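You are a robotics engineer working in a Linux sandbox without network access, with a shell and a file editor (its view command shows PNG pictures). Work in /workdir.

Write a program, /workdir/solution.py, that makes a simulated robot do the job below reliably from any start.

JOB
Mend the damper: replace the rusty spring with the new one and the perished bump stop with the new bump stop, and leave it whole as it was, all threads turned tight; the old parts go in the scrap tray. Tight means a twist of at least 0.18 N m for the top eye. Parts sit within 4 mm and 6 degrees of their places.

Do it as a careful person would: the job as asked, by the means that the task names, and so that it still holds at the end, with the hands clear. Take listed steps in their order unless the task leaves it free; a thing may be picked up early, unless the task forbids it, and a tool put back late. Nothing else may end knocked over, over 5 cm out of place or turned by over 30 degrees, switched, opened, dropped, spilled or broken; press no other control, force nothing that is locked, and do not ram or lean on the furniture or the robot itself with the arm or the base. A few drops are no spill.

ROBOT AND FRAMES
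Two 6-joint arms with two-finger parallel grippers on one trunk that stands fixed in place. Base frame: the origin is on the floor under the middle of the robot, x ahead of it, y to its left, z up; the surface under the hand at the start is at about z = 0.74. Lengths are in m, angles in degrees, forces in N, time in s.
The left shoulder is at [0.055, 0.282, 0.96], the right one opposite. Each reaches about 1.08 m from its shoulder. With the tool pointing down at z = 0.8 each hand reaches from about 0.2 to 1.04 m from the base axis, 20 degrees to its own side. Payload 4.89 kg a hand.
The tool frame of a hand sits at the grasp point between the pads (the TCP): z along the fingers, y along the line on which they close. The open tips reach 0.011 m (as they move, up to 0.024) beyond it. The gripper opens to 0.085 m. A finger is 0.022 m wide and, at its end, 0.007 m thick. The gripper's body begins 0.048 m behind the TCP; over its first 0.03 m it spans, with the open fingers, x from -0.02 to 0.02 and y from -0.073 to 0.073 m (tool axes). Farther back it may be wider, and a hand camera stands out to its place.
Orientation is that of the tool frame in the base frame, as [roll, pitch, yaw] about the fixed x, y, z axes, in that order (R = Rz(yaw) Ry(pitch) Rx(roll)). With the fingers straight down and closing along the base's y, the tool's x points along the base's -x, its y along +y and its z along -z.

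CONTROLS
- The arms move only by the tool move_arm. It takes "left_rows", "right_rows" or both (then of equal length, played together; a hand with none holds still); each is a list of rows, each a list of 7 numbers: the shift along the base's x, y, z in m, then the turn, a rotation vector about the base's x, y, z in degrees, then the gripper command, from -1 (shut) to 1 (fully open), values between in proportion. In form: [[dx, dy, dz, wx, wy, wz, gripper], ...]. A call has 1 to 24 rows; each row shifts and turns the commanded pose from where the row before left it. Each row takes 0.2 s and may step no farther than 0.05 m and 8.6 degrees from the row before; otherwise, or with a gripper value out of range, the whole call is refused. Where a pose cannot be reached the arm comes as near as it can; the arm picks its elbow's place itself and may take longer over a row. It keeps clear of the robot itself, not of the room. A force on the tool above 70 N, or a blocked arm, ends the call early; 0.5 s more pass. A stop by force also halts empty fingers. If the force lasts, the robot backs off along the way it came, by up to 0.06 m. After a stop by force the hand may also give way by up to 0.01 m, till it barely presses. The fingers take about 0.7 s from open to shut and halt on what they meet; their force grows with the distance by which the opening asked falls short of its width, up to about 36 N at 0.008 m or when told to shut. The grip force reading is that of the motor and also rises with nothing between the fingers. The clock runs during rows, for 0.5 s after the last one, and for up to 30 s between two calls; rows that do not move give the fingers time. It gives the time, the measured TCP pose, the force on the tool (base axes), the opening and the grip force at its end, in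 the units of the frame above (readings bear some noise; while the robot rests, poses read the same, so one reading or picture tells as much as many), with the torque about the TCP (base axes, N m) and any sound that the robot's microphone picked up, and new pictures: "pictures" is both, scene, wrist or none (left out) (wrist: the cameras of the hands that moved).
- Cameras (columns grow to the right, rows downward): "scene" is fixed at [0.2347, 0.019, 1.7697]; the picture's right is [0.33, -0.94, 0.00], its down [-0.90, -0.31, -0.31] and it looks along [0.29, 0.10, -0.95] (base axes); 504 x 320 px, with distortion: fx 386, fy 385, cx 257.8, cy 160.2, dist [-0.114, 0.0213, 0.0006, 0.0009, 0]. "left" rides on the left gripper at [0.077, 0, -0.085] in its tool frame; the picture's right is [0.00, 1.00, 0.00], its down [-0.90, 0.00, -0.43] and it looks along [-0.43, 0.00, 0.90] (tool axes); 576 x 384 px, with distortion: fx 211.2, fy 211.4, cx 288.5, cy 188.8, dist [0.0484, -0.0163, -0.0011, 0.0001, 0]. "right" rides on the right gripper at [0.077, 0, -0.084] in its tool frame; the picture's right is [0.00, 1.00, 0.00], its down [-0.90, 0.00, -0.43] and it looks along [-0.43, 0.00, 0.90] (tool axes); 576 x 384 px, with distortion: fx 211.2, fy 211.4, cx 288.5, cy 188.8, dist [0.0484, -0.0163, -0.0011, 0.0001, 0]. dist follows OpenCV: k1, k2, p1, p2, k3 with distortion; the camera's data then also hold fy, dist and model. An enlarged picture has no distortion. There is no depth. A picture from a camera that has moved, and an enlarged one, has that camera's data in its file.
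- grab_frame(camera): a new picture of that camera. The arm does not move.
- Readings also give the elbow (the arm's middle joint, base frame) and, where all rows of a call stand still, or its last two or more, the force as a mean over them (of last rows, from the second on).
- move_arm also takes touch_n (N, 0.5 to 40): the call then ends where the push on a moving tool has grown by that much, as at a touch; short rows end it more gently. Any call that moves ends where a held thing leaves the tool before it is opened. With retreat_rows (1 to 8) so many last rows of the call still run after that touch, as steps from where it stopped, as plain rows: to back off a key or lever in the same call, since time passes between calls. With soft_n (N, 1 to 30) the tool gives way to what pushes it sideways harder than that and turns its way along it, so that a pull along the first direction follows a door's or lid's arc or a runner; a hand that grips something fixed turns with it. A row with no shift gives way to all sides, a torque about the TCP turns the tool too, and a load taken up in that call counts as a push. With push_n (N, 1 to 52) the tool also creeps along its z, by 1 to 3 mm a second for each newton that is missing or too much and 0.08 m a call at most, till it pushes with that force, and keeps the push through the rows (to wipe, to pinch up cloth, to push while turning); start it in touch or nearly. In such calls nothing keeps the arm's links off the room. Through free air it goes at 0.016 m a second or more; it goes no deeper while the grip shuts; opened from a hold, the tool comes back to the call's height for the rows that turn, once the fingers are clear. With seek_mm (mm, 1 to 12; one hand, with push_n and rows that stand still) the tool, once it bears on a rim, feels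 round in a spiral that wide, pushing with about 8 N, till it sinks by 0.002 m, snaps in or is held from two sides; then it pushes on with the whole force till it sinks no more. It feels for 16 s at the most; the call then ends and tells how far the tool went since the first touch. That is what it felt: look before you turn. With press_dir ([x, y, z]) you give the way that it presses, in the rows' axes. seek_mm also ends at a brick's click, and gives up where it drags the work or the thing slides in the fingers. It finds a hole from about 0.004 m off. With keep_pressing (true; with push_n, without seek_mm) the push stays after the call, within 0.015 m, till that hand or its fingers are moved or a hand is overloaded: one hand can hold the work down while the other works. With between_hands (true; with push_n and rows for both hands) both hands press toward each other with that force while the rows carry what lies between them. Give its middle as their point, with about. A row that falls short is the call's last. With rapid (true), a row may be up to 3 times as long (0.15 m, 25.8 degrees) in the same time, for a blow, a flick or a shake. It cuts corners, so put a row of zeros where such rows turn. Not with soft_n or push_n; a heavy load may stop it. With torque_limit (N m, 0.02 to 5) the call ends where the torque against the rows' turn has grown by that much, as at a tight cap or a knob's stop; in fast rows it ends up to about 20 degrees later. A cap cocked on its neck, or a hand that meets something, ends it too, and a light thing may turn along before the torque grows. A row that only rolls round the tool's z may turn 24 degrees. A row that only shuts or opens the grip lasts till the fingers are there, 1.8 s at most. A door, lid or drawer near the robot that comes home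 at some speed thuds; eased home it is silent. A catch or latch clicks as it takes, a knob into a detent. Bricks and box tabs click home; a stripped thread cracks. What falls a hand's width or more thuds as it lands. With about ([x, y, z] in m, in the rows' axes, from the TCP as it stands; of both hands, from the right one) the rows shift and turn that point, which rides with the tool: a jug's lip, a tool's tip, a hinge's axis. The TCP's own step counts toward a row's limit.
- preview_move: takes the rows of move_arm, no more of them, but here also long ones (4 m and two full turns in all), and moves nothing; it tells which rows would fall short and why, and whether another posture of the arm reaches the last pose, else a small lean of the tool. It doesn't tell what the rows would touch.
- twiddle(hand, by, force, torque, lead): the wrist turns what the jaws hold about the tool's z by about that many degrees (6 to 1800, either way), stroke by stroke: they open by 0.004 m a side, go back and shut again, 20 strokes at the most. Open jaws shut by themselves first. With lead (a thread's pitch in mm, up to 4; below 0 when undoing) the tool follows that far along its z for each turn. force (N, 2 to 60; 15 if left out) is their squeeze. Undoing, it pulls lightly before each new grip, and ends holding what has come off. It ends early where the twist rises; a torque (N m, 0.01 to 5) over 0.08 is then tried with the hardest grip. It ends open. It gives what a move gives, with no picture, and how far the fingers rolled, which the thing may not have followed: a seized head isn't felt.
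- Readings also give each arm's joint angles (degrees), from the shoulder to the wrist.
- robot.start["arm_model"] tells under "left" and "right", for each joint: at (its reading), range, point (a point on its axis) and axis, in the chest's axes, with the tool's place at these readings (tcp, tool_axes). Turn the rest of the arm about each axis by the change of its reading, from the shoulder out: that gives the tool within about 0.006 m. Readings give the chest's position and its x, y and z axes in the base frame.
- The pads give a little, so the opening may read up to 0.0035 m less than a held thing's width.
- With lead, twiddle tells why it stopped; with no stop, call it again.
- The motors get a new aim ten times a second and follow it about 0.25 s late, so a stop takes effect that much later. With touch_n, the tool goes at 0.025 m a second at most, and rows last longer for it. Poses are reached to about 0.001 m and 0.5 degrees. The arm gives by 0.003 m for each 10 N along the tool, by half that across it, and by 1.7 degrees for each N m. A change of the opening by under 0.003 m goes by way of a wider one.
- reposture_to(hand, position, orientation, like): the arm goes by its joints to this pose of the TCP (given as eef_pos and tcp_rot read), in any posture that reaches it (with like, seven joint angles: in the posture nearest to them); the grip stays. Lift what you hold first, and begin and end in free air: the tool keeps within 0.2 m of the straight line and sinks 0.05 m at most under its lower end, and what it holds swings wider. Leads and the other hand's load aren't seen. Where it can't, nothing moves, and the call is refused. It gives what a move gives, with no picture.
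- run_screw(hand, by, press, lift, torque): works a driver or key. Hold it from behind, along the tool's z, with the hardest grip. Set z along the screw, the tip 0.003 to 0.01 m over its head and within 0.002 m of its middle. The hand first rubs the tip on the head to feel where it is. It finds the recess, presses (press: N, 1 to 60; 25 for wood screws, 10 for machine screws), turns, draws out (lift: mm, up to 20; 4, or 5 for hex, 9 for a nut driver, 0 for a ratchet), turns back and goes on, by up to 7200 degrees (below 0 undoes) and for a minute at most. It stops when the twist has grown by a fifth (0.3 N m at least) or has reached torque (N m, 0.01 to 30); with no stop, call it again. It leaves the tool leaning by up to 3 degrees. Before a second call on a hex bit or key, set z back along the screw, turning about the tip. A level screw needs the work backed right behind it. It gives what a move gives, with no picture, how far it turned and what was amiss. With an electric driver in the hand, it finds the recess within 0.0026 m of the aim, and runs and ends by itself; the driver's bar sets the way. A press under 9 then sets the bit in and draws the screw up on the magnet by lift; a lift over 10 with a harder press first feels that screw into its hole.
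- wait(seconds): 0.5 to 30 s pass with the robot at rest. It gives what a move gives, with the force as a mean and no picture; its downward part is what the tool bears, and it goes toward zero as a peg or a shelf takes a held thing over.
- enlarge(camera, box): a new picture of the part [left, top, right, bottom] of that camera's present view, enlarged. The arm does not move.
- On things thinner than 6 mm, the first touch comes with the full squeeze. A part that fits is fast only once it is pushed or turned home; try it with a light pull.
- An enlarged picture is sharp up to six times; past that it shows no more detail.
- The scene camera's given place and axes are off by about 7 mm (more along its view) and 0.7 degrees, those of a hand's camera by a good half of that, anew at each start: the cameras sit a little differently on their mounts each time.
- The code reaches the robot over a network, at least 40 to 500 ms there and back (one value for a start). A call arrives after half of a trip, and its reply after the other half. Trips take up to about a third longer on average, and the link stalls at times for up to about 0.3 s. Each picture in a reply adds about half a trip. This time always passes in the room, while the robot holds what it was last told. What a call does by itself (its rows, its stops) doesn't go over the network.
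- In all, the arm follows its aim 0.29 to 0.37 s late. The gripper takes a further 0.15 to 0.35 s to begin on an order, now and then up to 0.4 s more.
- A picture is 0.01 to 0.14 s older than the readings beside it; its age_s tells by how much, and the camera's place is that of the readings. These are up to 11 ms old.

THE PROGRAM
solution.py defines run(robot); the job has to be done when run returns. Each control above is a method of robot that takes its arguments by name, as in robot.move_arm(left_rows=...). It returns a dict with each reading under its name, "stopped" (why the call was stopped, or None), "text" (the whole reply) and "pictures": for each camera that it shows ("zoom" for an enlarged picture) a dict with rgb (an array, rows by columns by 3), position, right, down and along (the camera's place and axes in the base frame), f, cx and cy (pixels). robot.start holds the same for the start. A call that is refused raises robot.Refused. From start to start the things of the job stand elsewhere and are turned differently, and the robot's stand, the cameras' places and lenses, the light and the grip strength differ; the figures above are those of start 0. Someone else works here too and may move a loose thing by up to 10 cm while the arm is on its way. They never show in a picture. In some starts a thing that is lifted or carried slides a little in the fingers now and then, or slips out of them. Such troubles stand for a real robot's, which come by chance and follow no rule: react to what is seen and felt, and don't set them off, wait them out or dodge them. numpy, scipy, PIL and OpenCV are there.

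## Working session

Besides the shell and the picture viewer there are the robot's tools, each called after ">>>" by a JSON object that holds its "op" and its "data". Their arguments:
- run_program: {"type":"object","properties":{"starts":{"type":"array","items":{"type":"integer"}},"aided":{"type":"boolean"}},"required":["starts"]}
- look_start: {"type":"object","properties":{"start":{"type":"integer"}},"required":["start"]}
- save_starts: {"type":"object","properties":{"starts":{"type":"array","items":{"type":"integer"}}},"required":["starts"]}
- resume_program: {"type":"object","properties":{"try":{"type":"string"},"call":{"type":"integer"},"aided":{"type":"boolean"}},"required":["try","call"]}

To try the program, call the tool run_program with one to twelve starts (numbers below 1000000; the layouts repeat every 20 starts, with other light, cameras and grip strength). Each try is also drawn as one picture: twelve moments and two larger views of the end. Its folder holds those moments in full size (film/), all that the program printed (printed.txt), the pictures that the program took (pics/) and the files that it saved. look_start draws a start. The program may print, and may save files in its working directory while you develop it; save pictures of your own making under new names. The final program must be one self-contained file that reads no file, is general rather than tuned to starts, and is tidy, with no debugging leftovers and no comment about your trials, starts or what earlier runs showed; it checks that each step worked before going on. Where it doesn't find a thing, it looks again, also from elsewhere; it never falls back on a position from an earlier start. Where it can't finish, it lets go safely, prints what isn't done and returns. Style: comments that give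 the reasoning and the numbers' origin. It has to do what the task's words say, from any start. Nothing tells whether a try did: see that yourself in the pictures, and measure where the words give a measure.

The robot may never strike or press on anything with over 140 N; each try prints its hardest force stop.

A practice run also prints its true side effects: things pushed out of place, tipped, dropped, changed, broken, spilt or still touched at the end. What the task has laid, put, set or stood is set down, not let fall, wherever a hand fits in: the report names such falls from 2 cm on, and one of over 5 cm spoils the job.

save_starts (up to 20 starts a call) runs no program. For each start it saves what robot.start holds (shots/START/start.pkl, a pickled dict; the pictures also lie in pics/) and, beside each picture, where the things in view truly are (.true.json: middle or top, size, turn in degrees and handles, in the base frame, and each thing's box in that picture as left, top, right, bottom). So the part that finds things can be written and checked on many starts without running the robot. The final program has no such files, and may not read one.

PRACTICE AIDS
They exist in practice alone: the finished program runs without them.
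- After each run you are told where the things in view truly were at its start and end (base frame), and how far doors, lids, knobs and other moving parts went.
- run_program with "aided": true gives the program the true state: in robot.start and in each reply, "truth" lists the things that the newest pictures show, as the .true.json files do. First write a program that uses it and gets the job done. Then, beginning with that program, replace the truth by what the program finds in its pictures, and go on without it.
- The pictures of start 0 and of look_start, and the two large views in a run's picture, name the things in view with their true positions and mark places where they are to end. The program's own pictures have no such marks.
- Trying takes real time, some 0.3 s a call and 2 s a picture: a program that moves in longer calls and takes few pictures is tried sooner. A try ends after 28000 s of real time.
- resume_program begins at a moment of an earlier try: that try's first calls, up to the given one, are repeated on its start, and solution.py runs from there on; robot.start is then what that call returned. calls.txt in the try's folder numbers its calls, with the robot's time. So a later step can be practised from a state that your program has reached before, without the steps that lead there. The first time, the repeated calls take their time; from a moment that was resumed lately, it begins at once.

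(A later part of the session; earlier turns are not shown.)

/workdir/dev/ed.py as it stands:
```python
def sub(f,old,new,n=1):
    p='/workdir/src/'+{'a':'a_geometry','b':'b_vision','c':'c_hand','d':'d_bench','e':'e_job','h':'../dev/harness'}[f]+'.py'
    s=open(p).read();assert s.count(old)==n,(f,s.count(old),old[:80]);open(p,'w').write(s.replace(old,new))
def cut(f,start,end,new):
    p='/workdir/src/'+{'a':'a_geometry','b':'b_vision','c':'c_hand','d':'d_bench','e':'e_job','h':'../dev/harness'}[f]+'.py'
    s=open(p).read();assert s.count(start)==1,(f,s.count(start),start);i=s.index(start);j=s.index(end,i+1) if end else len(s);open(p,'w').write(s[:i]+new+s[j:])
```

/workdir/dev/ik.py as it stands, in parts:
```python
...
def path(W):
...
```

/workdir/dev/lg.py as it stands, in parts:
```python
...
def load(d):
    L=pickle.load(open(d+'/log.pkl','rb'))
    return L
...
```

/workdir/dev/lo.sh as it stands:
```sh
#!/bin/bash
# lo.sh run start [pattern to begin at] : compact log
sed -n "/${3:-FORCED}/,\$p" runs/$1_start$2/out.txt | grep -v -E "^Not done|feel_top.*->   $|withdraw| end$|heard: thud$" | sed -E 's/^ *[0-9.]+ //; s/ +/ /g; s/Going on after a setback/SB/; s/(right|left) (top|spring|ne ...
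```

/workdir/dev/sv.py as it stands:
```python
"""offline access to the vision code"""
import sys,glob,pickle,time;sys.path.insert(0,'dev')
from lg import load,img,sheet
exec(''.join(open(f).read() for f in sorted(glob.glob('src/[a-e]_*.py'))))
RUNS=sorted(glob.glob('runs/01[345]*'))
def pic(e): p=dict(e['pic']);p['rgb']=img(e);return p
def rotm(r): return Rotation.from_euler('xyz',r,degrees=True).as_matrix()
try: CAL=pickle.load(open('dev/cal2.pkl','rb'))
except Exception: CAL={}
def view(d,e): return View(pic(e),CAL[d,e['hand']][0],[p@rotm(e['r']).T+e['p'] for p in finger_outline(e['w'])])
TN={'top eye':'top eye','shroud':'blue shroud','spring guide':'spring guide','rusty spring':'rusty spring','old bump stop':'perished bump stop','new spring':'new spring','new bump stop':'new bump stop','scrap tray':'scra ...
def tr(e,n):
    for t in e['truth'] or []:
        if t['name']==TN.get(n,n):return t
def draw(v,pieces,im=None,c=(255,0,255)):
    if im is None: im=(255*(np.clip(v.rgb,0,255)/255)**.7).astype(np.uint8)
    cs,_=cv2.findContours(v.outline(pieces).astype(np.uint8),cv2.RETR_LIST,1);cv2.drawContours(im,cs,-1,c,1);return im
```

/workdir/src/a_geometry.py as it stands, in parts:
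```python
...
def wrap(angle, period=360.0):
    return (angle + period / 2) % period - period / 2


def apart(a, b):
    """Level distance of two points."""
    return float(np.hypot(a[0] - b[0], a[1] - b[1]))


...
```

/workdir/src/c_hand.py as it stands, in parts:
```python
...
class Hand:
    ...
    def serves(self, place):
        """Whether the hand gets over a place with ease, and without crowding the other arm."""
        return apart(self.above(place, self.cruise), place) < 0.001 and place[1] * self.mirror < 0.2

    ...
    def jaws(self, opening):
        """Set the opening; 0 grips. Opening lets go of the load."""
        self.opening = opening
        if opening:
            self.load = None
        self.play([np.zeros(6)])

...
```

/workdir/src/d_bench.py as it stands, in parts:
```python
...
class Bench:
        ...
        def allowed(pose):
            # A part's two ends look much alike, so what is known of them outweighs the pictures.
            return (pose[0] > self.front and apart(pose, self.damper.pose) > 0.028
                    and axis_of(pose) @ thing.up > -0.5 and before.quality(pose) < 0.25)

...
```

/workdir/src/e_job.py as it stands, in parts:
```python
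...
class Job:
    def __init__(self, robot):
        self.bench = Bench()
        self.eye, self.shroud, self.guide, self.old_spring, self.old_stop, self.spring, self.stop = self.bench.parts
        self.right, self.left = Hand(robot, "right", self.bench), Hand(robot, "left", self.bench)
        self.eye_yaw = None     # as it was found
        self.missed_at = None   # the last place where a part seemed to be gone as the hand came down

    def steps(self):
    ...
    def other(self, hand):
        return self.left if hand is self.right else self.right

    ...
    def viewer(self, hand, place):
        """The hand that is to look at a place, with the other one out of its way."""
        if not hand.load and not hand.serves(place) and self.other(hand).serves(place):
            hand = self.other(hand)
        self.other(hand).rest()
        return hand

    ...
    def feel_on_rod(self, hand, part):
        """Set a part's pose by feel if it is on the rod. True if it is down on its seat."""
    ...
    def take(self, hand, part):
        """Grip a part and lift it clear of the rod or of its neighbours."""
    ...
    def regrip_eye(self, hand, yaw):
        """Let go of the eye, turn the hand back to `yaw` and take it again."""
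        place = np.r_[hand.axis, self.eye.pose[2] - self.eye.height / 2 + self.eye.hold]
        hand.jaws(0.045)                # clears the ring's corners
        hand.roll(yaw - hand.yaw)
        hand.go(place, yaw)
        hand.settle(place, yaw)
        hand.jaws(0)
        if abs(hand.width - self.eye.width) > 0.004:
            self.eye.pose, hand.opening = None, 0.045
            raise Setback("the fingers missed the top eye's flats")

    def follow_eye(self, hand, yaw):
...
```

>>> {"op": "run_program", "data": {"starts": [162,167,168,169,170,171], "aided": true}}

```text
start 162: the program ran to its end; ended at 1067 s after 589 calls; force stops 0; side effects: none; picture: runs/041_start162/film.png
truly, at the start (base frame, m): new bump stop middle [0.473, -0.261, 0.75], turned -21.0 degrees; new spring middle [0.495, -0.149, 0.799], turned 111.0 degrees; blue shroud middle [0.605, -0.065, 0.893], turned -90.0 degrees; top eye middle [0.605, -0.065, 0.952], turned -90.0 degrees; rusty spring middle [0.605, -0.065, 0.861], turned -90.0 degrees; scrap top [0.547, 0.072, 0.744], turned -75.0 degrees
truly, at the end (base frame, m): new bump stop middle [0.605, -0.066, 0.885], turned 88.0 degrees; new spring middle [0.271, -0.149, 0.757], turned -109.0 degrees; spring guide middle [0.405, -0.083, 0.748], turned 43.0 degrees; blue shroud middle [0.671, -0.18, 0.779], turned -43.0 degrees; top eye middle [0.618, -0.256, 0.753], turned -120.0 degrees; rusty spring middle [0.521, 0.067, 0.761], turned 106.0 degrees; perished bump stop middle [0.613, 0.089, 0.754], turned -29.0 degrees; scrap top [0.547, 0.072, 0.744], turned -75.0 degrees; rubber bush middle [0.525, -0.465, 0.751], turned -90.0 degrees; rubber bush middle [0.525, -0.405, 0.751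], turned -90.0 degrees; head nut middle [0.54, 0.44, 0.749], turned -90.0 degrees; head nut middle [0.54, 0.39, 0.749], turned -90.0 degrees; head nut middle [0.54, 0.34, 0.749], turned -90.0 degrees; rubber bush middle [0.583, -0.465, 0.751], turned -90.0 degrees; rubber bush middle [0.583, -0.405, 0.751], turned -90.0 degrees; wheel hub middle [0.575, -0.595, 0.768], turned -90.0 degrees
0.529, 0.325, 1.02].
the right hand cannot reach [0.529, 0.325, 1.02].
the right hand cannot reach [0.529, 0.325, 1.02].
Stopped: dev: too many takes.
Not done: fit the new spring; fit the spring guide; fit the shroud; screw the top eye tight; check the tray.

start 167: the program ran to its end; ended at 2115 s after 1157 calls; force stops 0; side effects: dp eye was dropped, not set down; dp shroud was dropped, not set down; dp spring was dropped, not set down; picture: runs/041_start167/film.png
truly, at the start (base frame, m): new bump stop middle [0.768, -0.043, 0.75], turned 10.0 degrees; new spring middle [0.589, -0.116, 0.799], turned -21.0 degrees; blue shroud middle [0.655, -0.015, 0.893], turned -90.0 degrees; top eye middle [0.655, -0.015, 0.952], turned -90.0 degrees; rusty spring middle [0.655, -0.015, 0.861], turned -90.0 degrees; scrap top [0.61, 0.143, 0.744], turned -86.0 degrees; scrap tray middle [0.61, 0.143, 0.755], turned -86.0 degrees
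truly, at the end (base frame, m): new bump stop middle [0.655, -0.015, 0.885], turned 4.0 degrees; new spring middle [0.655, -0.016, 0.861], turned -44.0 degrees; spring guide middle [0.655, -0.016, 0.92], turned -58.0 degrees; blue shroud middle [0.654, -0.015, 0.893], turned -76.0 degrees; top eye middle [0.655, -0.015, 0.952], turned -34.0 degrees; rusty spring middle [0.585, 0.144, 0.761], turned 94.0 degrees; perished bump stop middle [0.679, 0.147, 0.754], turned -41.0 degrees; scrap top [0.61, 0.143, 0.744], turned -86.0 degrees; rubber bush middle [0.575, -0.415, 0.751], turned -90.0 degrees; head nut middle [0.59, 0.44, 0.749], turned -90.0 degrees; head nut middle [0.59, 0.49, 0.749], turned -90.0 degrees; rubber bush middle [0.575, -0.355, 0.751], turned -90.0 degrees; head nut middle [0.59, 0.39, 0.749], turned -90.0 degrees; wheel hub middle [0.625, -0.545, 0.768], turned -90.0 degrees; head nut middle [0.59, 0.34, 0.749], turned -90.0 degrees; rubber bush middle [0.636, -0.429, 0.751], turned -94.0 degrees
ed.
the new spring was dropped.
the spring guide is no longer where it was.
the spring guide was dropped.
the fingers closed to 22 mm on the spring guide.
the shroud was dropped.
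the top eye was dropped.
The damper is mended and the old parts are in the tray.

start 168: the program ran to its end; ended at 2435 s after 1268 calls; force stops 0; side effects: dp shroud was dropped, not set down; dp eye was dropped, not set down; dp spring was dropped, not set down; picture: runs/041_start168/film.png
truly, at the start (base frame, m): new bump stop middle [0.612, -0.147, 0.75], turned -156.0 degrees; new spring middle [0.712, -0.162, 0.799], turned -157.0 degrees; blue shroud middle [0.605, -0.015, 0.893], turned -90.0 degrees; top eye middle [0.605, -0.015, 0.952], turned -90.0 degrees; rusty spring middle [0.605, -0.015, 0.861], turned -90.0 degrees; scrap top [0.525, 0.174, 0.744], turned -85.0 degrees; scrap tray middle [0.525, 0.174, 0.755], turned -85.0 degrees; plug cap middle [0.605, 0.35, 0.764], turned -90.0 degrees; head nut middle [0.54, 0.34, 0.749], turned -90.0 degrees; rubber bush middle [0.525, -0.355, 0.751], turned -90.0 degrees; rubber bush middle [0.583, -0.355, 0.751], turned -90.0 degrees; head nut middle [0.54, 0.39, 0.749], turned -90.0 degrees
truly, at the end (base frame, m): new bump stop middle [0.605, -0.015, 0.885], turned -54.0 degrees; new spring middle [0.606, -0.015, 0.861], turned -148.0 degrees; spring guide middle [0.605, -0.015, 0.92], turned 136.0 degrees; blue shroud middle [0.605, -0.014, 0.893], turned 38.0 degrees; top eye middle [0.605, -0.015, 0.952], turned 89.0 degrees; rusty spring middle [0.5, 0.175, 0.761], turned 95.0 degrees; perished bump stop middle [0.595, 0.181, 0.754], turned -39.0 degrees; scrap top [0.525, 0.174, 0.744], turned -85.0 degrees; rubber bush middle [0.525, -0.415, 0.751], turned -90.0 degrees; head nut middle [0.54, 0.44, 0.749], turned -90.0 degrees; head nut middle [0.54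, 0.49, 0.749], turned -90.0 degrees; rubber bush middle [0.525, -0.355, 0.751], turned -90.0 degrees; head nut middle [0.54, 0.39, 0.749], turned -90.0 degrees; wheel hub middle [0.575, -0.545, 0.768], turned -90.0 degrees; head nut middle [0.54, 0.34, 0.749], turned -90.0 degrees; rubber bush middle [0.583, -0.415, 0.751], turned -90.0 degrees
he spring guide.
the fingers closed to 24 mm on the spring guide.
the spring guide is no longer where it was.
the spring guide slipped out of the fingers.
the shroud was dropped.
the top eye was dropped.
The damper is mended and the old parts are in the tray.

start 169: the program ran to its end; ended at 2062 s after 1192 calls; force stops 0; side effects: hb bush tipped; hb bush was pushed out of place; dp shroud was dropped, not set down; dp eye was dropped, not set down; dp spring was dropped, not set down; picture: runs/041_start169/film.png
truly, at the start (base frame, m): new bump stop middle [0.46, 0.003, 0.75], turned 163.0 degrees; new spring middle [0.403, -0.022, 0.799], turned 20.0 degrees; blue shroud middle [0.555, 0.035, 0.893], turned -90.0 degrees; top eye middle [0.555, 0.035, 0.952], turned -90.0 degrees; rusty spring middle [0.555, 0.035, 0.861], turned -90.0 degrees; scrap top [0.532, 0.179, 0.744], turned -107.0 degrees; plug cap middle [0.555, 0.4, 0.764], turned -90.0 degrees
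truly, at the end (base frame, m): new bump stop middle [0.554, 0.035, 0.885], turned 144.0 degrees; new spring middle [0.554, 0.035, 0.861], turned -163.0 degrees; spring guide middle [0.555, 0.035, 0.92], turned -113.0 degrees; blue shroud middle [0.555, 0.035, 0.893], turned -138.0 degrees; top eye middle [0.555, 0.035, 0.952], turned -90.0 degrees; rusty spring middle [0.507, 0.181, 0.761], turned 73.0 degrees; perished bump stop middle [0.598, 0.161, 0.754], turned -167.0 degrees; scrap top [0.532, 0.179, 0.744], turned -107.0 degrees; head nut middle [0.49, 0.44, 0.749], turned -90.0 degrees; wheel hub middle [0.525, -0.495, 0.768], turned -90.0 degrees; rubber bush middle [0.475, -0.365, 0.751], turned -90.0 degrees; head nut middle [0.49, 0.39, 0.749], turned -90.0 degrees; plug cap middle [0.555, 0.4, 0.764], turned -90.0 degrees; rubber bush middle [0.475, -0.305, 0.751], turned -90.0 degrees; rubber bush middle [0.532, -0.365, 0.751], turned -91.0 degrees; hollow dowel middle [0.555, 0.465, 0.748], turned -90.0 degrees
e shroud.
the right hand met something 32 mm early.
the right hand has no room for the shroud.
the right hand met something 6 mm early.
the right hand has no room for the shroud.
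the top eye was dropped.
The damper is mended and the old parts are in the tray.

start 170: the program ran to its end; ended at 2219 s after 1091 calls; force stops 0; side effects: none; picture: runs/041_start170/film.png
truly, at the start (base frame, m): new bump stop middle [0.541, -0.071, 0.75], turned -85.0 degrees; new spring middle [0.646, -0.207, 0.799], turned -30.0 degrees; blue shroud middle [0.655, -0.115, 0.893], turned -90.0 degrees; top eye middle [0.655, -0.115, 0.952], turned -90.0 degrees; rusty spring middle [0.655, -0.115, 0.861], turned -90.0 degrees; scrap top [0.66, 0.082, 0.744], turned -83.0 degrees
truly, at the end (base frame, m): new bump stop middle [0.655, -0.115, 0.885], turned -130.0 degrees; new spring middle [0.655, -0.116, 0.861], turned 12.0 degrees; spring guide middle [0.655, -0.116, 0.921], turned -156.0 degrees; blue shroud middle [0.925, -0.371, 0.762], turned 22.0 degrees; top eye middle [0.751, -0.28, 0.761], turned -123.0 degrees; rusty spring middle [0.635, 0.085, 0.761], turned 97.0 degrees; perished bump stop middle [0.729, 0.09, 0.754], turned -38.0 degrees; scrap top [0.66, 0.082, 0.744], turned -83.0 degrees; rubber bush middle [0.575, -0.455, 0.751], turned -90.0 degrees; rubber bush middle [0.575, -0.515, 0.751], turned -90.0 degrees; head nut middle [0.59, 0.39, 0.749], turned -90.0 degrees; head nut middle [0.59, 0.34, 0.749], turned -90.0 degrees; rubber bush middle [0.633, -0.455, 0.751], turned -90.0 degrees; rubber bush middle [0.633, -0.515, 0.751], turned -90.0 degrees; head nut middle [0.59, 0.29, 0.749], turned -90.0 degrees; wheel hub middle [0.625, -0.645, 0.768], turned -90.0 degrees
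oved.
the spring guide slipped out of the fingers.
the shroud slipped out of the fingers.
the shroud slipped out of the fingers.
the shroud was dropped.
Stopped: the shroud is not to be found.
Not done: fit the shroud; screw the top eye tight; check the tray.

start 171: the program ran to its end; ended at 1917 s after 1066 calls; force stops 0; side effects: dp shroud was dropped, not set down; dp eye was dropped, not set down; dp spring was dropped, not set down; picture: runs/041_start171/film.png
truly, at the start (base frame, m): new bump stop middle [0.466, -0.17, 0.75], turned -140.0 degrees; new spring middle [0.524, -0.181, 0.799], turned 179.0 degrees; blue shroud middle [0.605, -0.115, 0.893], turned -90.0 degrees; top eye middle [0.605, -0.115, 0.952], turned -90.0 degrees; rusty spring middle [0.605, -0.115, 0.861], turned -90.0 degrees; scrap top [0.52, 0.057, 0.744], turned -84.0 degrees; scrap tray middle [0.52, 0.057, 0.755], turned -84.0 degrees
truly, at the end (base frame, m): new bump stop middle [0.605, -0.115, 0.885], turned -82.0 degrees; new spring middle [0.605, -0.116, 0.861], turned 13.0 degrees; spring guide middle [0.604, -0.115, 0.92], turned -117.0 degrees; blue shroud middle [0.604, -0.115, 0.893], turned 132.0 degrees; top eye middle [0.605, -0.115, 0.952], turned 90.0 degrees; rusty spring middle [0.494, 0.059, 0.761], turned 97.0 degrees; perished bump stop middle [0.587, 0.065, 0.754], turned -38.0 degrees; scrap top [0.52, 0.057, 0.744], turned -84.0 degrees; rubber bush middle [0.525, -0.455, 0.751], turned -90.0 degrees; rubber bush middle [0.525, -0.515, 0.751], turned -90.0 degrees; head nut middle [0.54, 0.39, 0.749], turned -90.0 degrees; head nut middle [0.54, 0.34, 0.749], turned -90.0 degrees; rubber bush middle [0.583,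 -0.455, 0.751], turned -90.0 degrees; rubber bush middle [0.583, -0.515, 0.751], turned -90.0 degrees; head nut middle [0.54, 0.29, 0.749], turned -90.0 degrees; hollow dowel middle [0.605, 0.375, 0.748], turned -90.0 degrees
the new bump stop was dropped.
the new spring was dropped.
the spring guide was dropped.
the spring guide is no longer where it was.
the shroud was dropped.
the top eye was dropped.
The damper is mended and the old parts are in the tray.
```

```bash
cd /workdir; dev/lo.sh 041 162 "FORCED DROP new spring" | cut -c1-190 | head -32; echo -----; dev/lo.sh 041 167 "FORCED DROP top eye" | cut -c1-170 | tail -22; echo ----; dev/lo.sh 041 170 "spring guide slipped" | cut -c1-170 | head -50
```

```text
#397 FORCED DROP new spring from [ -47. -150.3] to [0. 0.] row 0 of 4 D [604.6 -66.4]
SB: the new spring was dropped.
#412 candidates new spring -> [[431, -245, 60, 90, 0], [451, -206, 0, 0, 0]] true [0.436, -0.238, 0.757] 
#416 search right new spring -> True err [ 3.5 -1.1 0.4] rest [90. 0.] tilt 90 q 0.67@90 0.67@90 0.67@90 
#416 recover right new spring -> False 
#420 search right new spring -> True err [ 3.5 -1. 0.4] rest [90. 0.] tilt 90 q 0.67@90 0.67@90 0.67@90 
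#421 choose right new spring -> G([ 453.8 -213.1 767.8] y-119 t30 o57 d-60 p0) 
#435 take right new spring -> w 0.0358 
#436 choose right new spring -> G([ 454.5 -268.7 828.6] y165 t-60 o53 d0 p1) 
#438 >> heard: thud, thud | stopped in row 24 (right hand): the held thing left the tool
SB: the new spring slipped out of the fingers.
#451 candidates new spring -> [[265, -146, 163, 90, 0]] true [0.271, -0.149, 0.757] 
#455 confirm right new spring -> False err [-5.5 2.8 0.4] rest [90. 0.] tilt 90 q 0.29@90 0.29@90 0.28@77 
#459 candidates new spring -> [[523, -570, 61, 77, 0], [653, -403, 0, 0, 0]] true [0.271, -0.149, 0.757] 
#463 confirm right new spring -> False err [ 252.1 -421.2 13.2] rest [77. 0.] tilt 90 q 0.20@77 0.18@77 0.17@90 
#467 confirm right new spring -> False err [ 382.3 -253.6 42. ] rest [0. 0.] tilt 90 q 0.24@0 0.22@90 0.22@90 
#471 candidates new spring -> [[572, -591, 325, 77, 0]] true [0.271, -0.149, 0.757] 
#475 confirm right new spring -> False err [ 300.7 -441.7 13.2] rest [77. 0.] tilt 90 q 0.22@77 0.22@77 0.14@77 
#479 candidates new spring -> [[304, -155, 0, 0, 0]] true [0.271, -0.149, 0.757] 
#483 confirm right new spring -> False err [33.3 -5.6 42. ] rest [0. 0.] tilt 90 q 0.40@90 0.40@90 0.40@90 
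#487 candidates new spring -> [] true [0.271, -0.149, 0.757] 
#491 candidates new spring -> [] true [0.271, -0.149, 0.757] 
#495 candidates new spring -> [[572, -741, 0, 0, 0]] true [0.271, -0.149, 0.757] 
#499 confirm right new spring -> False err [ 300.9 -591.9 42. ] rest [0. 0.] tilt 90 q 0.30@0 0.19@77 0.19@90 
#504 candidates new spring -> [[681, 270, 196, 77, 0]] true [0.271, -0.149, 0.757] 
#508 confirm right new spring -> False err [409.9 419.2 13.2] rest [77. 0.] tilt 90 q 0.52@77 0.51@77 0.26@0 
#512 candidates new spring -> [[806, 390, 0, 0, 0]] true [0.271, -0.149, 0.757] 
#516 confirm right new spring -> False err [534.8 539. 42. ] rest [0. 0.] tilt 90 q 0.52@77 0.40@77 0.23@77 
#520 candidates new spring -> [[506, 565, 97, 77, 0]] true [0.271, -0.149, 0.757] 
#524 confirm right new spring -> False err [234.6 713.5 13.2] rest [77. 0.] tilt 90 q 0.20@90 0.20@90 0.20@0 
#528 candidates new spring -> [[795, 617, 100, 77, 0]] true [0.271, -0.149, 0.757] 
#530 >> right hand out of reach, approached as far as the arm can: row 23 (row 23: joint 3 at its end (1 is at the shoulder); short by 0.01 m and 1.0 
-----
#978 FORCED DROP top eye from [ -34.5 -121.1] to [0. 0.] row 1 of 4 D [655. -16.2]
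SB: the top eye was dropped.
#989 candidates top eye -> [[642, -88, 272, 86, 0]] true [0.641, -0.087, 0.753] 
#993 search right top eye -> True err [ 0.9 -0.5 -0.1] rest [86. 0.] tilt 86 yaw -1.0 q 0.78@86 0.71@86 0.71@86 
#993 recover right top eye -> False 
#997 search right top eye -> True err [ 0.5 -0.7 -0.1] rest [86. 0.] tilt 86 yaw -0.9 q 0.77@86 0.71@86 0.71@86 
#998 choose right top eye -> G([ 641.5 -102. 768.1] y90 t30 o45 d-56 p0) 
#1015 take right top eye -> w 0.0179 
#1016 choose right top eye -> G([ 611.3 -207.5 776.2] y165 t-56 o41 d0 p1) 
#1031 search right top eye -> True err [ 0.4 -1.2 -0.1] rest [0. 0.] tilt 0 yaw 0.1 q 0.80@0 0.80@0 0.46@94 
#1035 search right top eye -> True err [ 0.4 -1.2 -0.1] rest [0. 0.] tilt 0 yaw -1.9 q 0.81@0 0.81@0 0.48@94 
#1036 choose right top eye -> G([ 624.4 -212.2 769.9] y-18 t0 o45 d0 p1) 
#1053 take right top eye -> w 0.0176 
#1059 thread_on right top eye 113.9441 0 -> 0.0058 xy [-0.4 -1.3] 
#1122 turn_in right -66.0559 -> True yaw -8.5 T -0.11 z 0.9615 
#1133 tighten right -> True yaw -34.5 T 0.58 
#1141 feel_top right top eye 0.0070 -> -0.0001 
#1141 > check_tray 
#1146 search left scrap tray -> True err [ 0.2 -0.1 -0.1] rest [0. 0.] tilt 0 yaw -0.1 q 0.91@0 0.91@0 
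#1150 search left rusty spring -> True err [1.6 0.6 0.3] rest [90. 0.] tilt 90 q 0.82@90 0.68@77 0.15@0 
#1154 search left old bump stop -> True err [ 1. 1.2 -0.1] rest [0. 0.] tilt 0 q 0.73@0 0.67@90 0.67@90 
The damper is mended and the old parts are in the tray.
----
SB: the spring guide slipped out of the fingers.
#792 candidates spring guide -> [] true [0.8, -0.182, 0.748] 
#796 candidates spring guide -> [] true [0.8, -0.182, 0.748] 
#800 candidates spring guide -> [[801, -182, 0, 0, 0]] true [0.8, -0.182, 0.748] 
#804 search right spring guide -> True err [0.3 0.8 0.5] rest [0. 0.] tilt 0 q 0.92@0 0.76@53 0.76@53 
#804 recover right spring guide -> False 
#808 search right spring guide -> True err [0.3 0.6 0.5] rest [0. 0.] tilt 0 q 0.92@0 0.76@53 0.76@53 
#809 choose right spring guide -> G([ 800.3 -181.4 771. ] y-15 t0 o58 d0 p1) 
#820 take right spring guide -> w 0.0339 
#821 choose right spring guide -> G([ 465.5 -114.5 771. ] y90 t0 o54 d0 p1) 
#836 search right spring guide -> True err [0.2 0.9 0.5] rest [0. 0.] tilt 0 q 0.89@0 0.73@53 0.73@53 
#837 choose right spring guide -> G([ 466.2 -112.1 780.3] y0 t0 o31 d0 p1) 
#848 search right spring guide -> True err [0.2 0.6 0.5] rest [0. 0.] tilt 0 q 0.58@0 0.45@53 0.45@53 
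#848 feel_way_up right spring guide -> err [0.2 0.6 0.5] rest [0. 0.] tilt 0 up [0. 0. 1.] 
#852 search right spring guide -> True err [0.5 0.7 0.5] rest [0. 0.] tilt 0 q 0.90@0 0.74@53 0.74@53 
#853 choose right spring guide -> G([ 466.5 -112.3 771. ] y45 t0 o58 d0 p1) 
#870 take right spring guide -> w 0.0334 
#876 >> the right tool went since the first touch: [0, -0.0014, 0] | stopped in row 3 (right hand): it sank and bears again, or is held from two sides
#877 thread_on right spring guide 90 -> 0.0004 xy [-0.9 -0.8] 
#883 feel_top right spring guide 0.0070 -> 0.0001 
#883 > move right shroud
#887 search right shroud -> True err [ 0.4 0.7 -0.2] rest [90. 0.] tilt 90 q 0.85@90 0.85@90 0.83@90 
#888 choose right shroud -> G([ 542.8 -378.3 770.3] y-106 t-45 o66 d45 p0) 
#902 take right shroud -> w 0.0433 
#903 choose right shroud -> G([ 557. -304.5 802.8] y0 t45 o62 d0 p1) 
#904 >> heard: thud | stopped in row 17 (right hand): the held thing left the tool
SB: the shroud slipped out of the fingers.
#912 feel_top right shroud 0.0070 -> -0.0024 
#916 candidates shroud -> [[485, -575, 0, 0, 0], [487, -613, 176, 90, 0]] true [0.485, -0.57, 0.779] 
#920 search right shroud -> True err [-0.1 1.1 -0.2] rest [180. 0.] tilt 180 q 0.70@180 0.68@0 0.33@90 
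#920 recover right shroud -> False 
#924 search right shroud -> True err [-0. 1.1 -0.2] rest [180. 0.] tilt 180 q 0.70@180 0.67@0 0.33@90 
#925 choose right shroud -> G([ 480.7 -573.2 773.7] y45 t30 o66 d-60 p0) 
#940 take right shroud -> w 0.0438 
#941 choose right shroud -> G([ 569.1 -308.1 767.8] y135 t-60 o62 d0 p1) 
#942 >> stopped in row 8 (right hand): the held thing left the tool
SB: the shroud slipped out of the fingers.
#950 feel_top right shroud 0.0070 -> -0.0024 
#954 candidates shroud -> [[401, -524, 326, 90, 0]] true [0.401, -0.525, 0.762] 
#958 search right shroud -> True err [ 0.4 0.7 -0.2] rest [90. 0.] tilt 90 q 0.89@90 0.89@90 0.88@90 
#958 recover right shroud -> False 
#962 search right shroud -> True err [ 0.5 0.7 -0.2] rest [90. 0.] tilt 90 q 0.89@90 0.89@90 0.88@90 
#963 choose right shroud -> G([ 421.4 -537.7 770.3] y-34 t-45 o66 d45 p0) 
#979 take right shroud -> w 0.0437 
#980 choose right shroud -> G([ 557. -304.5 802.8] y0 t45 o62 d0 p1) 
#996 search right shroud -> True err [ 0.4 0.9 -0.2] rest [0. 0.] tilt 0 q 0.87@0 0.80@180 0.36@90 
#997 choose right shroud -> G([ 567.4 -302.1 841.4] y0 t0 o0 d0 p1) 
#1009 search right shroud -> True err [ 0.5 0.7 -0.2] rest [0. 0.] tilt 0 q 0.87@0 0.36@90 0.35@90 
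#1009 feel_way_up right shroud -> err [ 0.5 0.7 -0.2] rest [0. 0.] tilt 0 up [0. 0. 1.] 
#1013 search right shroud -> True err [ 0.5 0.7 -0.2] rest [0. 0.] tilt 0 q 0.87@0 0.35@90 0.35@90 
```

```bash
cd /workdir && for d in runs/032_* runs/036_* runs/037_* runs/038_* runs/040_* runs/041_*; do f=$d/out.txt; a=$(grep "thread_on right top eye" $f | tail -1 | sed 's/.*top eye //' | tr -s ' '); b=$(grep "turn_in right" $f | tail -1 | sed 's/.*True //'); c=$(grep "tighten right" $f | tail -1 | sed 's/.*-> //'); [ -n "$c" ] && echo "${d#runs/} | $a | $b | $c"; done | cut -c1-150
```

```text
032_start120 | 112.9465 0 -> 0.0045 xy [ 0.2 -1. ]  | yaw -65.1 T -0.08 z 0.962  | True yaw -91.6 T 0.5 
032_start121 | 113.8244 0 -> 0.0051 xy [ 0.1 -1.1]  | yaw -66.1 T 0.13 z 0.962  | True yaw -90.5 T 0.48 
032_start122 | 113.2784 0 -> 0.0050 xy [-0.8 0.7]  | yaw 98.5 T -0.1 z 0.9619  | True yaw 79.7 T 0.37 
032_start123 | 113.9888 0 -> 0.0054 xy [-0.5 1.8]  | yaw -64.4 T -0.09 z 0.962  | True yaw -90.7 T 0.4 
032_start124 | 113.9140 0 -> 0.0048 xy [ 0. -0.5]  | yaw -64.5 T -0.09 z 0.9615  | True yaw -88.6 T 0.4 
032_start125 | 113.3433 0 -> 0.0061 xy [-0.4 -0.9]  | yaw -65.4 T -0.08 z 0.9612  | True yaw -89.4 T 0.38 
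032_start126 | 113.4913 0 -> 0.0045 xy [-0.5 0.6]  | yaw 97.9 T -0.11 z 0.962  | True yaw 79.3 T 0.34 
032_start127 | 113.5572 0 -> 0.0044 xy [ 0.1 -0.3]  | yaw -65.6 T -0.13 z 0.961  | True yaw -89.4 T 0.47 
032_start128 | 113.6908 0 -> 0.0049 xy [-0.7 -0.2]  | yaw -64.6 T -0.11 z 0.9612  | True yaw -91.1 T 0.47 
032_start129 | 112.9838 0 -> 0.0049 xy [-0.7 -0.5]  | yaw -64.9 T -0.08 z 0.9614  | True yaw -91.4 T 0.38 
032_start130 | 113.0624 0 -> 0.0053 xy [-1. 0.8]  | yaw -65.5 T -0.11 z 0.961  | True yaw -89.5 T 0.31 
032_start131 | 112.6640 0 -> 0.0053 xy [-1.1 -0.4]  | yaw -65.1 T -0.11 z 0.9612  | True yaw -91.5 T 0.34 
036_start132 | 113.1745 0 -> 0.0049 xy [-0.5 -0.8]  | yaw -66.0 T -0.07 z 0.9611  | True yaw -89.9 T 0.47 
036_start133 | 113.5746 0 -> 0.0074 xy [-0.7 0.8]  | yaw -64.6 T -0.11 z 0.9619  | True yaw -90.9 T 0.36 
036_start134 | 113.9571 0 -> 0.0086 xy [-0.7 -0.5]  | yaw -65.3 T -0.1 z 0.9614  | True yaw -89.2 T 0.5 
036_start135 | 114.1939 0 -> 0.0051 xy [0.2 0.4]  | yaw 109.5 T -0.14 z 0.962  | True yaw 90.6 T 0.38 
036_start136 | 112.9082 0 -> 0.0054 xy [ 0.1 -0.9]  | yaw -65.0 T -0.1 z 0.9615  | True yaw -91.5 T 0.54 
036_start137 | 113.6742 0 -> 0.0110 xy [-0.8 1.2]  | yaw -66.0 T 0.11 z 0.9614  | True yaw -90.6 T 0.42 
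036_start138 | 113.2518 0 -> 0.0051 xy [-0. -0.9]  | yaw -65.4 T -0.09 z 0.9613  | True yaw -89.5 T 0.48 
036_start139 | 113.6175 0 -> 0.0047 xy [-1. 0.3]  | yaw -65.7 T 0.11 z 0.9612  | True yaw -90.5 T 0.41 
036_start140 | 112.7541 0 -> 0.0054 xy [-1. -0.2]  | yaw -65.4 T -0.12 z 0.9612  | True yaw -91.9 T 0.49 
036_start142 | 113.7513 0 -> 0.0077 xy [ 0.3 -0.6]  | yaw -65.0 T -0.12 z 0.9621  | True yaw -91.5 T 0.4 
036_start143 | 113.2805 0 -> 0.0052 xy [-0.8 0.2]  | yaw -65.5 T -0.06 z 0.9615  | True yaw -89.6 T 0.4 
037_start141 | 113.3895 0 -> 0.0046 xy [0.1 0.2]  | yaw -65.9 T -0.1 z 0.9613  | True yaw -89.6 T 0.44 
037_start144 | 113.4533 0 -> 0.0050 xy [0.3 1.5]  | yaw -64.2 T -0.08 z 0.9616  | True yaw -90.8 T 0.38 
037_start145 | 113.5573 0 -> 0.0058 xy [0.3 0.4]  | yaw -64.7 T -0.11 z 0.9614  | True yaw -91.2 T 0.53 
037_start146 | 113.5463 0 -> 0.0054 xy [-0.1 0.3]  | yaw -64.9 T -0.08 z 0.9615  | True yaw -89.0 T 0.45 
037_start147 | 113.1982 0 -> 0.0051 xy [0.2 0.2]  | yaw -65.6 T -0.09 z 0.9621  | True yaw -89.4 T 0.45 
037_start148 | 112.7939 0 -> 0.0048 xy [0.1 0.1]  | yaw -65.9 T -0.03 z 0.9619  | True yaw -90.4 T 0.42 
037_start149 | 114.1161 0 -> 0.0064 xy [0.4 0.3]  | yaw -65.6 T 0.03 z 0.9616  | True yaw -89.6 T 0.43 
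037_start150 | 113.4892 0 -> 0.0047 xy [-0.7 0.1]  | yaw -64.9 T -0.08 z 0.9617  | True yaw -91.4 T 0.52 
037_start151 | 113.2783 0 -> 0.0045 xy [0.7 0.1]  | yaw -66.6 T -0.04 z 0.9624  | True yaw -90.6 T 0.45 
037_start152 | 113.4379 0 -> 0.0046 xy [-0.8 -0.7]  | yaw -64.9 T -0.09 z 0.961  | True yaw -91.4 T 0.34 
037_start153 | 114.0800 0 -> 0.0048 xy [-0.3 1.5]  | yaw -64.2 T -0.1 z 0.9613  | True yaw -90.6 T 0.45 
037_start154 | 113.3629 0 -> 0.0054 xy [ 0.5 -0.9]  | yaw -65.0 T -0.09 z 0.9609  | True yaw -91.5 T 0.33 
038_start155 | 114.2262 0 -> 0.0052 xy [0.1 1.5]  | yaw -65.1 T -0.06 z 0.962  | True yaw -89.3 T 0.37 
038_start156 | 113.6008 0 -> 0.0051 xy [ 0.6 -0.8]  | yaw -66.3 T -0.01 z 0.9618  | True yaw -90.3 T 0.36 
038_start157 | 113.5991 0 -> 0.0050 xy [-0.6 -0. ]  | yaw -64.7 T -0.05 z 0.9616  | True yaw -91.2 T 0.35 
038_start158 | 113.2653 0 -> 0.0056 xy [0. 0.8]  | yaw -65.9 T -0.05 z 0.9617  | True yaw -90.2 T 0.43 
038_start159 | 113.9656 0 -> 0.0051 xy [-0.6 -0.5]  | yaw 108.7 T -0.13 z 0.961  | True yaw 89.9 T 0.35 
038_start160 | 113.6744 0 -> 0.0051 xy [0.2 0.5]  | yaw -64.3 T -0.1 z 0.9618  | True yaw -90.9 T 0.45 
040_start163 | 113.4431 0 -> 0.0068 xy [ 0.1 -1.2]  | yaw -64.6 T -0.1 z 0.9612  | True yaw -90.7 T 0.33 
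040_start164 | 113.2135 0 -> 0.0055 xy [ 0.6 -0.7]  | yaw -65.9 T -0.1 z 0.9611  | True yaw -89.9 T 0.43 
040_start165 | 114.7770 0 -> 0.0048 xy [-0.9 0.6]  | yaw -64.1 T -0.1 z 0.9607  | True yaw -88.2 T 0.36 
040_start166 | 113.3752 0 -> 0.0054 xy [-0.7 -1.1]  | yaw -64.2 T -0.09 z 0.9618  | True yaw -90.5 T 0.37 
041_start167 | 113.9441 0 -> 0.0058 xy [-0.4 -1.3]  | yaw -8.5 T -0.11 z 0.9615  | True yaw -34.5 T 0.58 
041_start168 | 113.0937 0 -> 0.0087 xy [-0.4 -0.1]  | yaw -65.0 T -0.1 z 0.9613  | True yaw -91.3 T 0.5 
041_start169 | 113.5182 0 -> 0.0047 xy [-0.3 0.3]  | yaw -64.5 T -0.06 z 0.9619  | True yaw -90.7 T 0.49 
041_start171 | 113.8350 0 -> 0.0047 xy [ 0.5 -0.4]  | yaw -64.0 T -0.11 z 0.9617  | True yaw -90.4 T 0.54 
```

```bash
cd /workdir && dev/lo.sh 041 169 "FORCED DROP shroud" | cut -c1-150 | grep -v "search .* True" | head -60; python - <<'EOF'
import pickle,sys
sys.path.insert(0,'/workdir/dev')
L=pickle.load(open('/workdir/runs/041_start169/log.pkl','rb'))
last=None
for e in L:
    b=sorted([(tuple(t['centre']),t.get('tilt')) for t in (e['truth'] or []) if t['name']=='rubber bush' and 'centre' in t])
    odd=[x for x in b if (x[1] or 0)>20]
    if odd and odd!=last: print(e['call'],e['tag'],odd); last=odd
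EOF
```

```text
#742 FORCED DROP shroud from [ -10.6 -189.1] to [0. 0.] row 2 of 5 D [554.8 35.8]
SB: the shroud was dropped.
#749 feel_top right shroud 0.0070 -> -0.0023 
#753 candidates shroud -> [] true [0.529, -0.398, 0.761] 
#757 candidates shroud -> [] true [0.529, -0.398, 0.761] 
#761 candidates shroud -> [] true [0.529, -0.398, 0.761] 
#766 candidates shroud -> [] true [0.529, -0.398, 0.761] 
#771 candidates shroud -> [[531, -398, 12, 90, 0]] true [0.529, -0.398, 0.761] 
#775 recover right shroud -> False 
#780 choose right shroud -> G([ 508.3 -401.7 772.2] y12 t30 o56 d-60 p0) 
SB: the right hand met something 36 mm early.
SB: the right hand has no room for the shroud.
#798 > make_room right shroud
#798 > move left shroud True
#802 > drag right shroud
#807 choose right shroud -> G([ 520.2 -397.7 807.3] y0 t0 o0 d0 p1) 
#814 MOVED blue shroud [0.529, -0.398, 0.761] [0.546, -0.399, 0.761] tilt 90
#815 drag right shroud -> err [-16.6 1.6 0.8] rest [90. 0.] tilt 90 
#820 choose right shroud -> G([ 530.8 -400.8 773.8] y27 t0 o68 d0 p0) 
SB: the right hand met something 32 mm early.
SB: the right hand has no room for the shroud.
#839 > make_room right shroud
#839 > move left shroud True
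#843 > drag right shroud
#848 choose right shroud -> G([ 536.9 -400.1 807.3] y15 t0 o0 d0 p1) 
#857 MOVED blue shroud [0.546, -0.399, 0.761] [0.566, -0.394, 0.761] tilt 90
#858 drag right shroud -> err [-20.2 -3.7 0.8] rest [90. 0.] tilt 90 
#862 confirm right shroud -> False err [-20.2 -3.7 0.8] rest [90. 0.] tilt 90 q 0.90@90 0.90@90 0.87@90 
#866 candidates shroud -> [[566, -393, 193, 90, 0]] true [0.566, -0.394, 0.761] 
#871 choose right shroud -> G([ 559. -394.6 770.3] y13 t-45 o66 d-45 p0) 
SB: the right hand met something 6 mm early.
SB: the right hand has no room for the shroud.
#890 > make_room right shroud
#890 > move left shroud True
#894 > drag right shroud
#899 choose right shroud -> G([ 557. -395.3 807.3] y15 t0 o0 d0 p1) 
#905 MOVED blue shroud [0.566, -0.394, 0.761] [0.578, -0.392, 0.761] tilt 90
#906 drag right shroud -> err [-12.1 -0.9 0.8] rest [90. 0.] tilt 90 
#911 choose right shroud -> G([ 569. -393.4 772.2] y14 t-30 o66 d-30 p0) 
#924 take right shroud -> w 0.0433 
#925 choose right shroud -> G([350.3 10.8 772.2] y0 t-30 o62 d0 p1) 
#944 choose right shroud -> G([337.1 11.2 772.2] y-0 t30 o66 d-60 p0) 
#956 take right shroud -> w 0.0429 
#957 choose right shroud -> G([364.8 -21.5 800.3] y165 t-60 o62 d0 p1) 
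#975 choose right shroud -> G([374.9 -24.1 841.4] y0 t0 o0 d0 p1) 
#987 feel_way_up right shroud -> err [ 0. 0.8 -0.2] rest [0. 0.] tilt 0 up [0. 0. 1.] 
#992 choose right shroud -> G([375. -24.3 796. ] y45 t0 o66 d0 p1) 
#1007 take right shroud -> w 0.0427 
#1013 thread_on right shroud 90 -> -0.0001 xy [-0. -0.6] 
#1021 feel_top right shroud 0.0070 -> 0.0003 
#1021 > move right top eye
#1026 choose right top eye -> G([ 568.2 -103.6 770. ] y-91 t0 o45 d0 p1) 
#1037 take right top eye -> w 0.0182 
#1040 FORCED DROP top eye from [ -58.2 -158.6] to [0. 0.] row 1 of 5 D [554.8 35.8]
SB: the top eye was dropped.
#1052 candidates top eye -> [[527, -36, 90, 0, 0]] true [0.527, -0.037, 0.761] 
#1056 recover right top eye -> False 
#1061 choose right top eye -> G([526.9 -42.1 779.7] y90 t30 o45 d30 p0) 
#1077 take right top eye -> w 0.018 
#1078 choose right top eye -> G([ 529.8 -165.2 779.7] y90 t30 o41 d0 p1) 
769 move/recover/search [((0.541, -0.323, 0.75), 90)]
```

```bash
cd /workdir && cat > /tmp/e3.py <<'EOF'
import sys; sys.path.insert(0,'/workdir/dev')
from ed import *
sub('e','''        self.eye_yaw = None     # as it was found
''','''        self.eye_yaw = None     # as it was found
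        self.restarts = 2       # of the eye's thread that are left
''')
sub('e','''        hand.jaws(0.045)
        return self.feel_on_rod(hand, eye)
''','''        hand.jaws(0.045)
        seated = self.feel_on_rod(hand, eye)
        # A thread that bites late leaves the eye facing another way; 6 degrees are allowed.
        if seated and abs(wrap(hand.yaw - self.eye_yaw, 180)) > 4.5 and self.restarts:
            self.restarts -= 1
            self.take(hand, eye)
            return False
        return seated
''')
EOF
python /tmp/e3.py; dev/lo.sh 041 162 "FORCED DROP new spring" | cut -c1-190 | sed -n 33,60p
```

```text
#532 >> right hand out of reach, approached as far as the arm can: row 1 (row 1: joint 3 at its end (1 is at the shoulder); short by 0.011 m and 1.0 d
SB: the right hand cannot reach [0.529, 0.325, 1.02].
#535 >> right hand out of reach, approached as far as the arm can: row 3 (row 3: joint 3 at its end (1 is at the shoulder); short by 0.012 m and 1.0 d
#536 >> right hand out of reach, approached as far as the arm can: row 1 (row 1: joint 3 at its end (1 is at the shoulder); short by 0.011 m and 0.0 d
SB: the right hand cannot reach [0.529, 0.325, 1.02].
#539 >> right hand out of reach, approached as far as the arm can: row 3 (row 3: joint 3 at its end (1 is at the shoulder); short by 0.01 m and 0.0 de
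#540 >> right hand out of reach, approached as far as the arm can: row 1 (row 1: joint 3 at its end (1 is at the shoulder); short by 0.009 m and 0.0 d
SB: the right hand cannot reach [0.529, 0.325, 1.02].
#543 >> right hand out of reach, approached as far as the arm can: row 3 (row 3: joint 3 at its end (1 is at the shoulder); short by 0.01 m and 0.0 de
#544 >> right hand out of reach, approached as far as the arm can: row 1 (row 1: joint 3 at its end (1 is at the shoulder); short by 0.009 m and 1.0 d
SB: the right hand cannot reach [0.529, 0.325, 1.02].
#547 >> right hand out of reach, approached as far as the arm can: row 3 (row 3: joint 3 at its end (1 is at the shoulder); short by 0.011 m and 0.0 d
#548 >> right hand out of reach, approached as far as the arm can: row 1 (row 1: joint 3 at its end (1 is at the shoulder); short by 0.008 m and 1.0 d
SB: the right hand cannot reach [0.529, 0.325, 1.02].
#551 >> right hand out of reach, approached as far as the arm can: row 3 (row 3: joint 3 at its end (1 is at the shoulder); short by 0.01 m and 0.0 de
#552 >> right hand out of reach, approached as far as the arm can: row 1 (row 1: joint 3 at its end (1 is at the shoulder); short by 0.008 m and 0.0 d
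SB: the right hand cannot reach [0.529, 0.325, 1.02].
#555 >> right hand out of reach, approached as far as the arm can: row 3 (row 3: joint 3 at its end (1 is at the shoulder); short by 0.01 m and 0.0 de
#556 >> right hand out of reach, approached as far as the arm can: row 1 (row 1: joint 3 at its end (1 is at the shoulder); short by 0.008 m and 0.0 d
SB: the right hand cannot reach [0.529, 0.325, 1.02].
#559 >> right hand out of reach, approached as far as the arm can: row 3 (row 3: joint 3 at its end (1 is at the shoulder); short by 0.011 m and 0.0 d
#560 >> right hand out of reach, approached as far as the arm can: row 1 (row 1: joint 3 at its end (1 is at the shoulder); short by 0.008 m and 1.0 d
SB: the right hand cannot reach [0.529, 0.325, 1.02].
#563 >> right hand out of reach, approached as far as the arm can: row 3 (row 3: joint 3 at its end (1 is at the shoulder); short by 0.01 m and 0.0 de
#564 >> right hand out of reach, approached as far as the arm can: row 1 (row 1: joint 3 at its end (1 is at the shoulder); short by 0.008 m and 0.0 d
SB: the right hand cannot reach [0.529, 0.325, 1.02].
#567 >> right hand out of reach, approached as far as the arm can: row 3 (row 3: joint 3 at its end (1 is at the shoulder); short by 0.011 m and 0.0 d
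#568 >> right hand out of reach, approached as far as the arm can: row 1 (row 1: joint 3 at its end (1 is at the shoulder); short by 0.009 m and 0.0 d
```

```bash
cd /workdir && cat > /tmp/e4.py <<'EOF'
import sys; sys.path.insert(0,'/workdir/dev')
from ed import *
sub('e','''        if not hand.load and not hand.serves(place) and self.other(hand).serves(place):
            hand = self.other(hand)
''','''        if not hand.load and not hand.serves(place):
            hand = min(self.right, self.left, key=lambda hand: apart(place, hand.shoulder))
''')
EOF
python /tmp/e4.py; cat dev/sv2.py | head -30; python dev/sv2.py 041_start162 448 456 steel
```

```text
"""offline access to logs of the harness"""
from sv import *
def L2(d): return load(glob.glob(f'runs/{d}')[0])
def view2(e): return View(pic(e),e['mount'],e['fingers'])
def bench2(e):
    B=Bench();B.z=e['z'];B.card=e['card'];B.clutter,B.open_cells=e['cells']
    for t in (*B.parts,B.tray,B.plate,B.damper): t.pose=e['poses'].get(t.name)
    return B
def thing(B,n): return [t for t in (*B.parts,B.tray,B.plate,B.damper) if t.name==n][0]
np.set_printoptions(precision=1,suppress=True,linewidth=200)
def bright(v): return (255*(np.clip(v.rgb,0,255)/255)**.7).astype(np.uint8)
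if __name__=='__main__':
    # sv2.py run from to [colour] : the pictures of those calls with known outlines
    L=L2(sys.argv[1]);ims=[];lab=[]
    for e in L:
        if int(sys.argv[2])<=e['call']<=int(sys.argv[3]):
            v=view2(e);B=bench2(e);im=bright(v)
            for t in B.known(): draw(v,t.placed(t.pose),im)
            ims.append(im);lab.append(f"{e['call']} {e['tag'][-40:]}")
            if len(sys.argv)>4: ims.append((255*colour_share(v.rgb,sys.argv[4])*v.seen).astype(np.uint8));lab.append('')
    sheet(ims,'pics/v.png',2 if len(ims)<5 else 3,1 if len(ims)<10 else .7,labels=lab)
```

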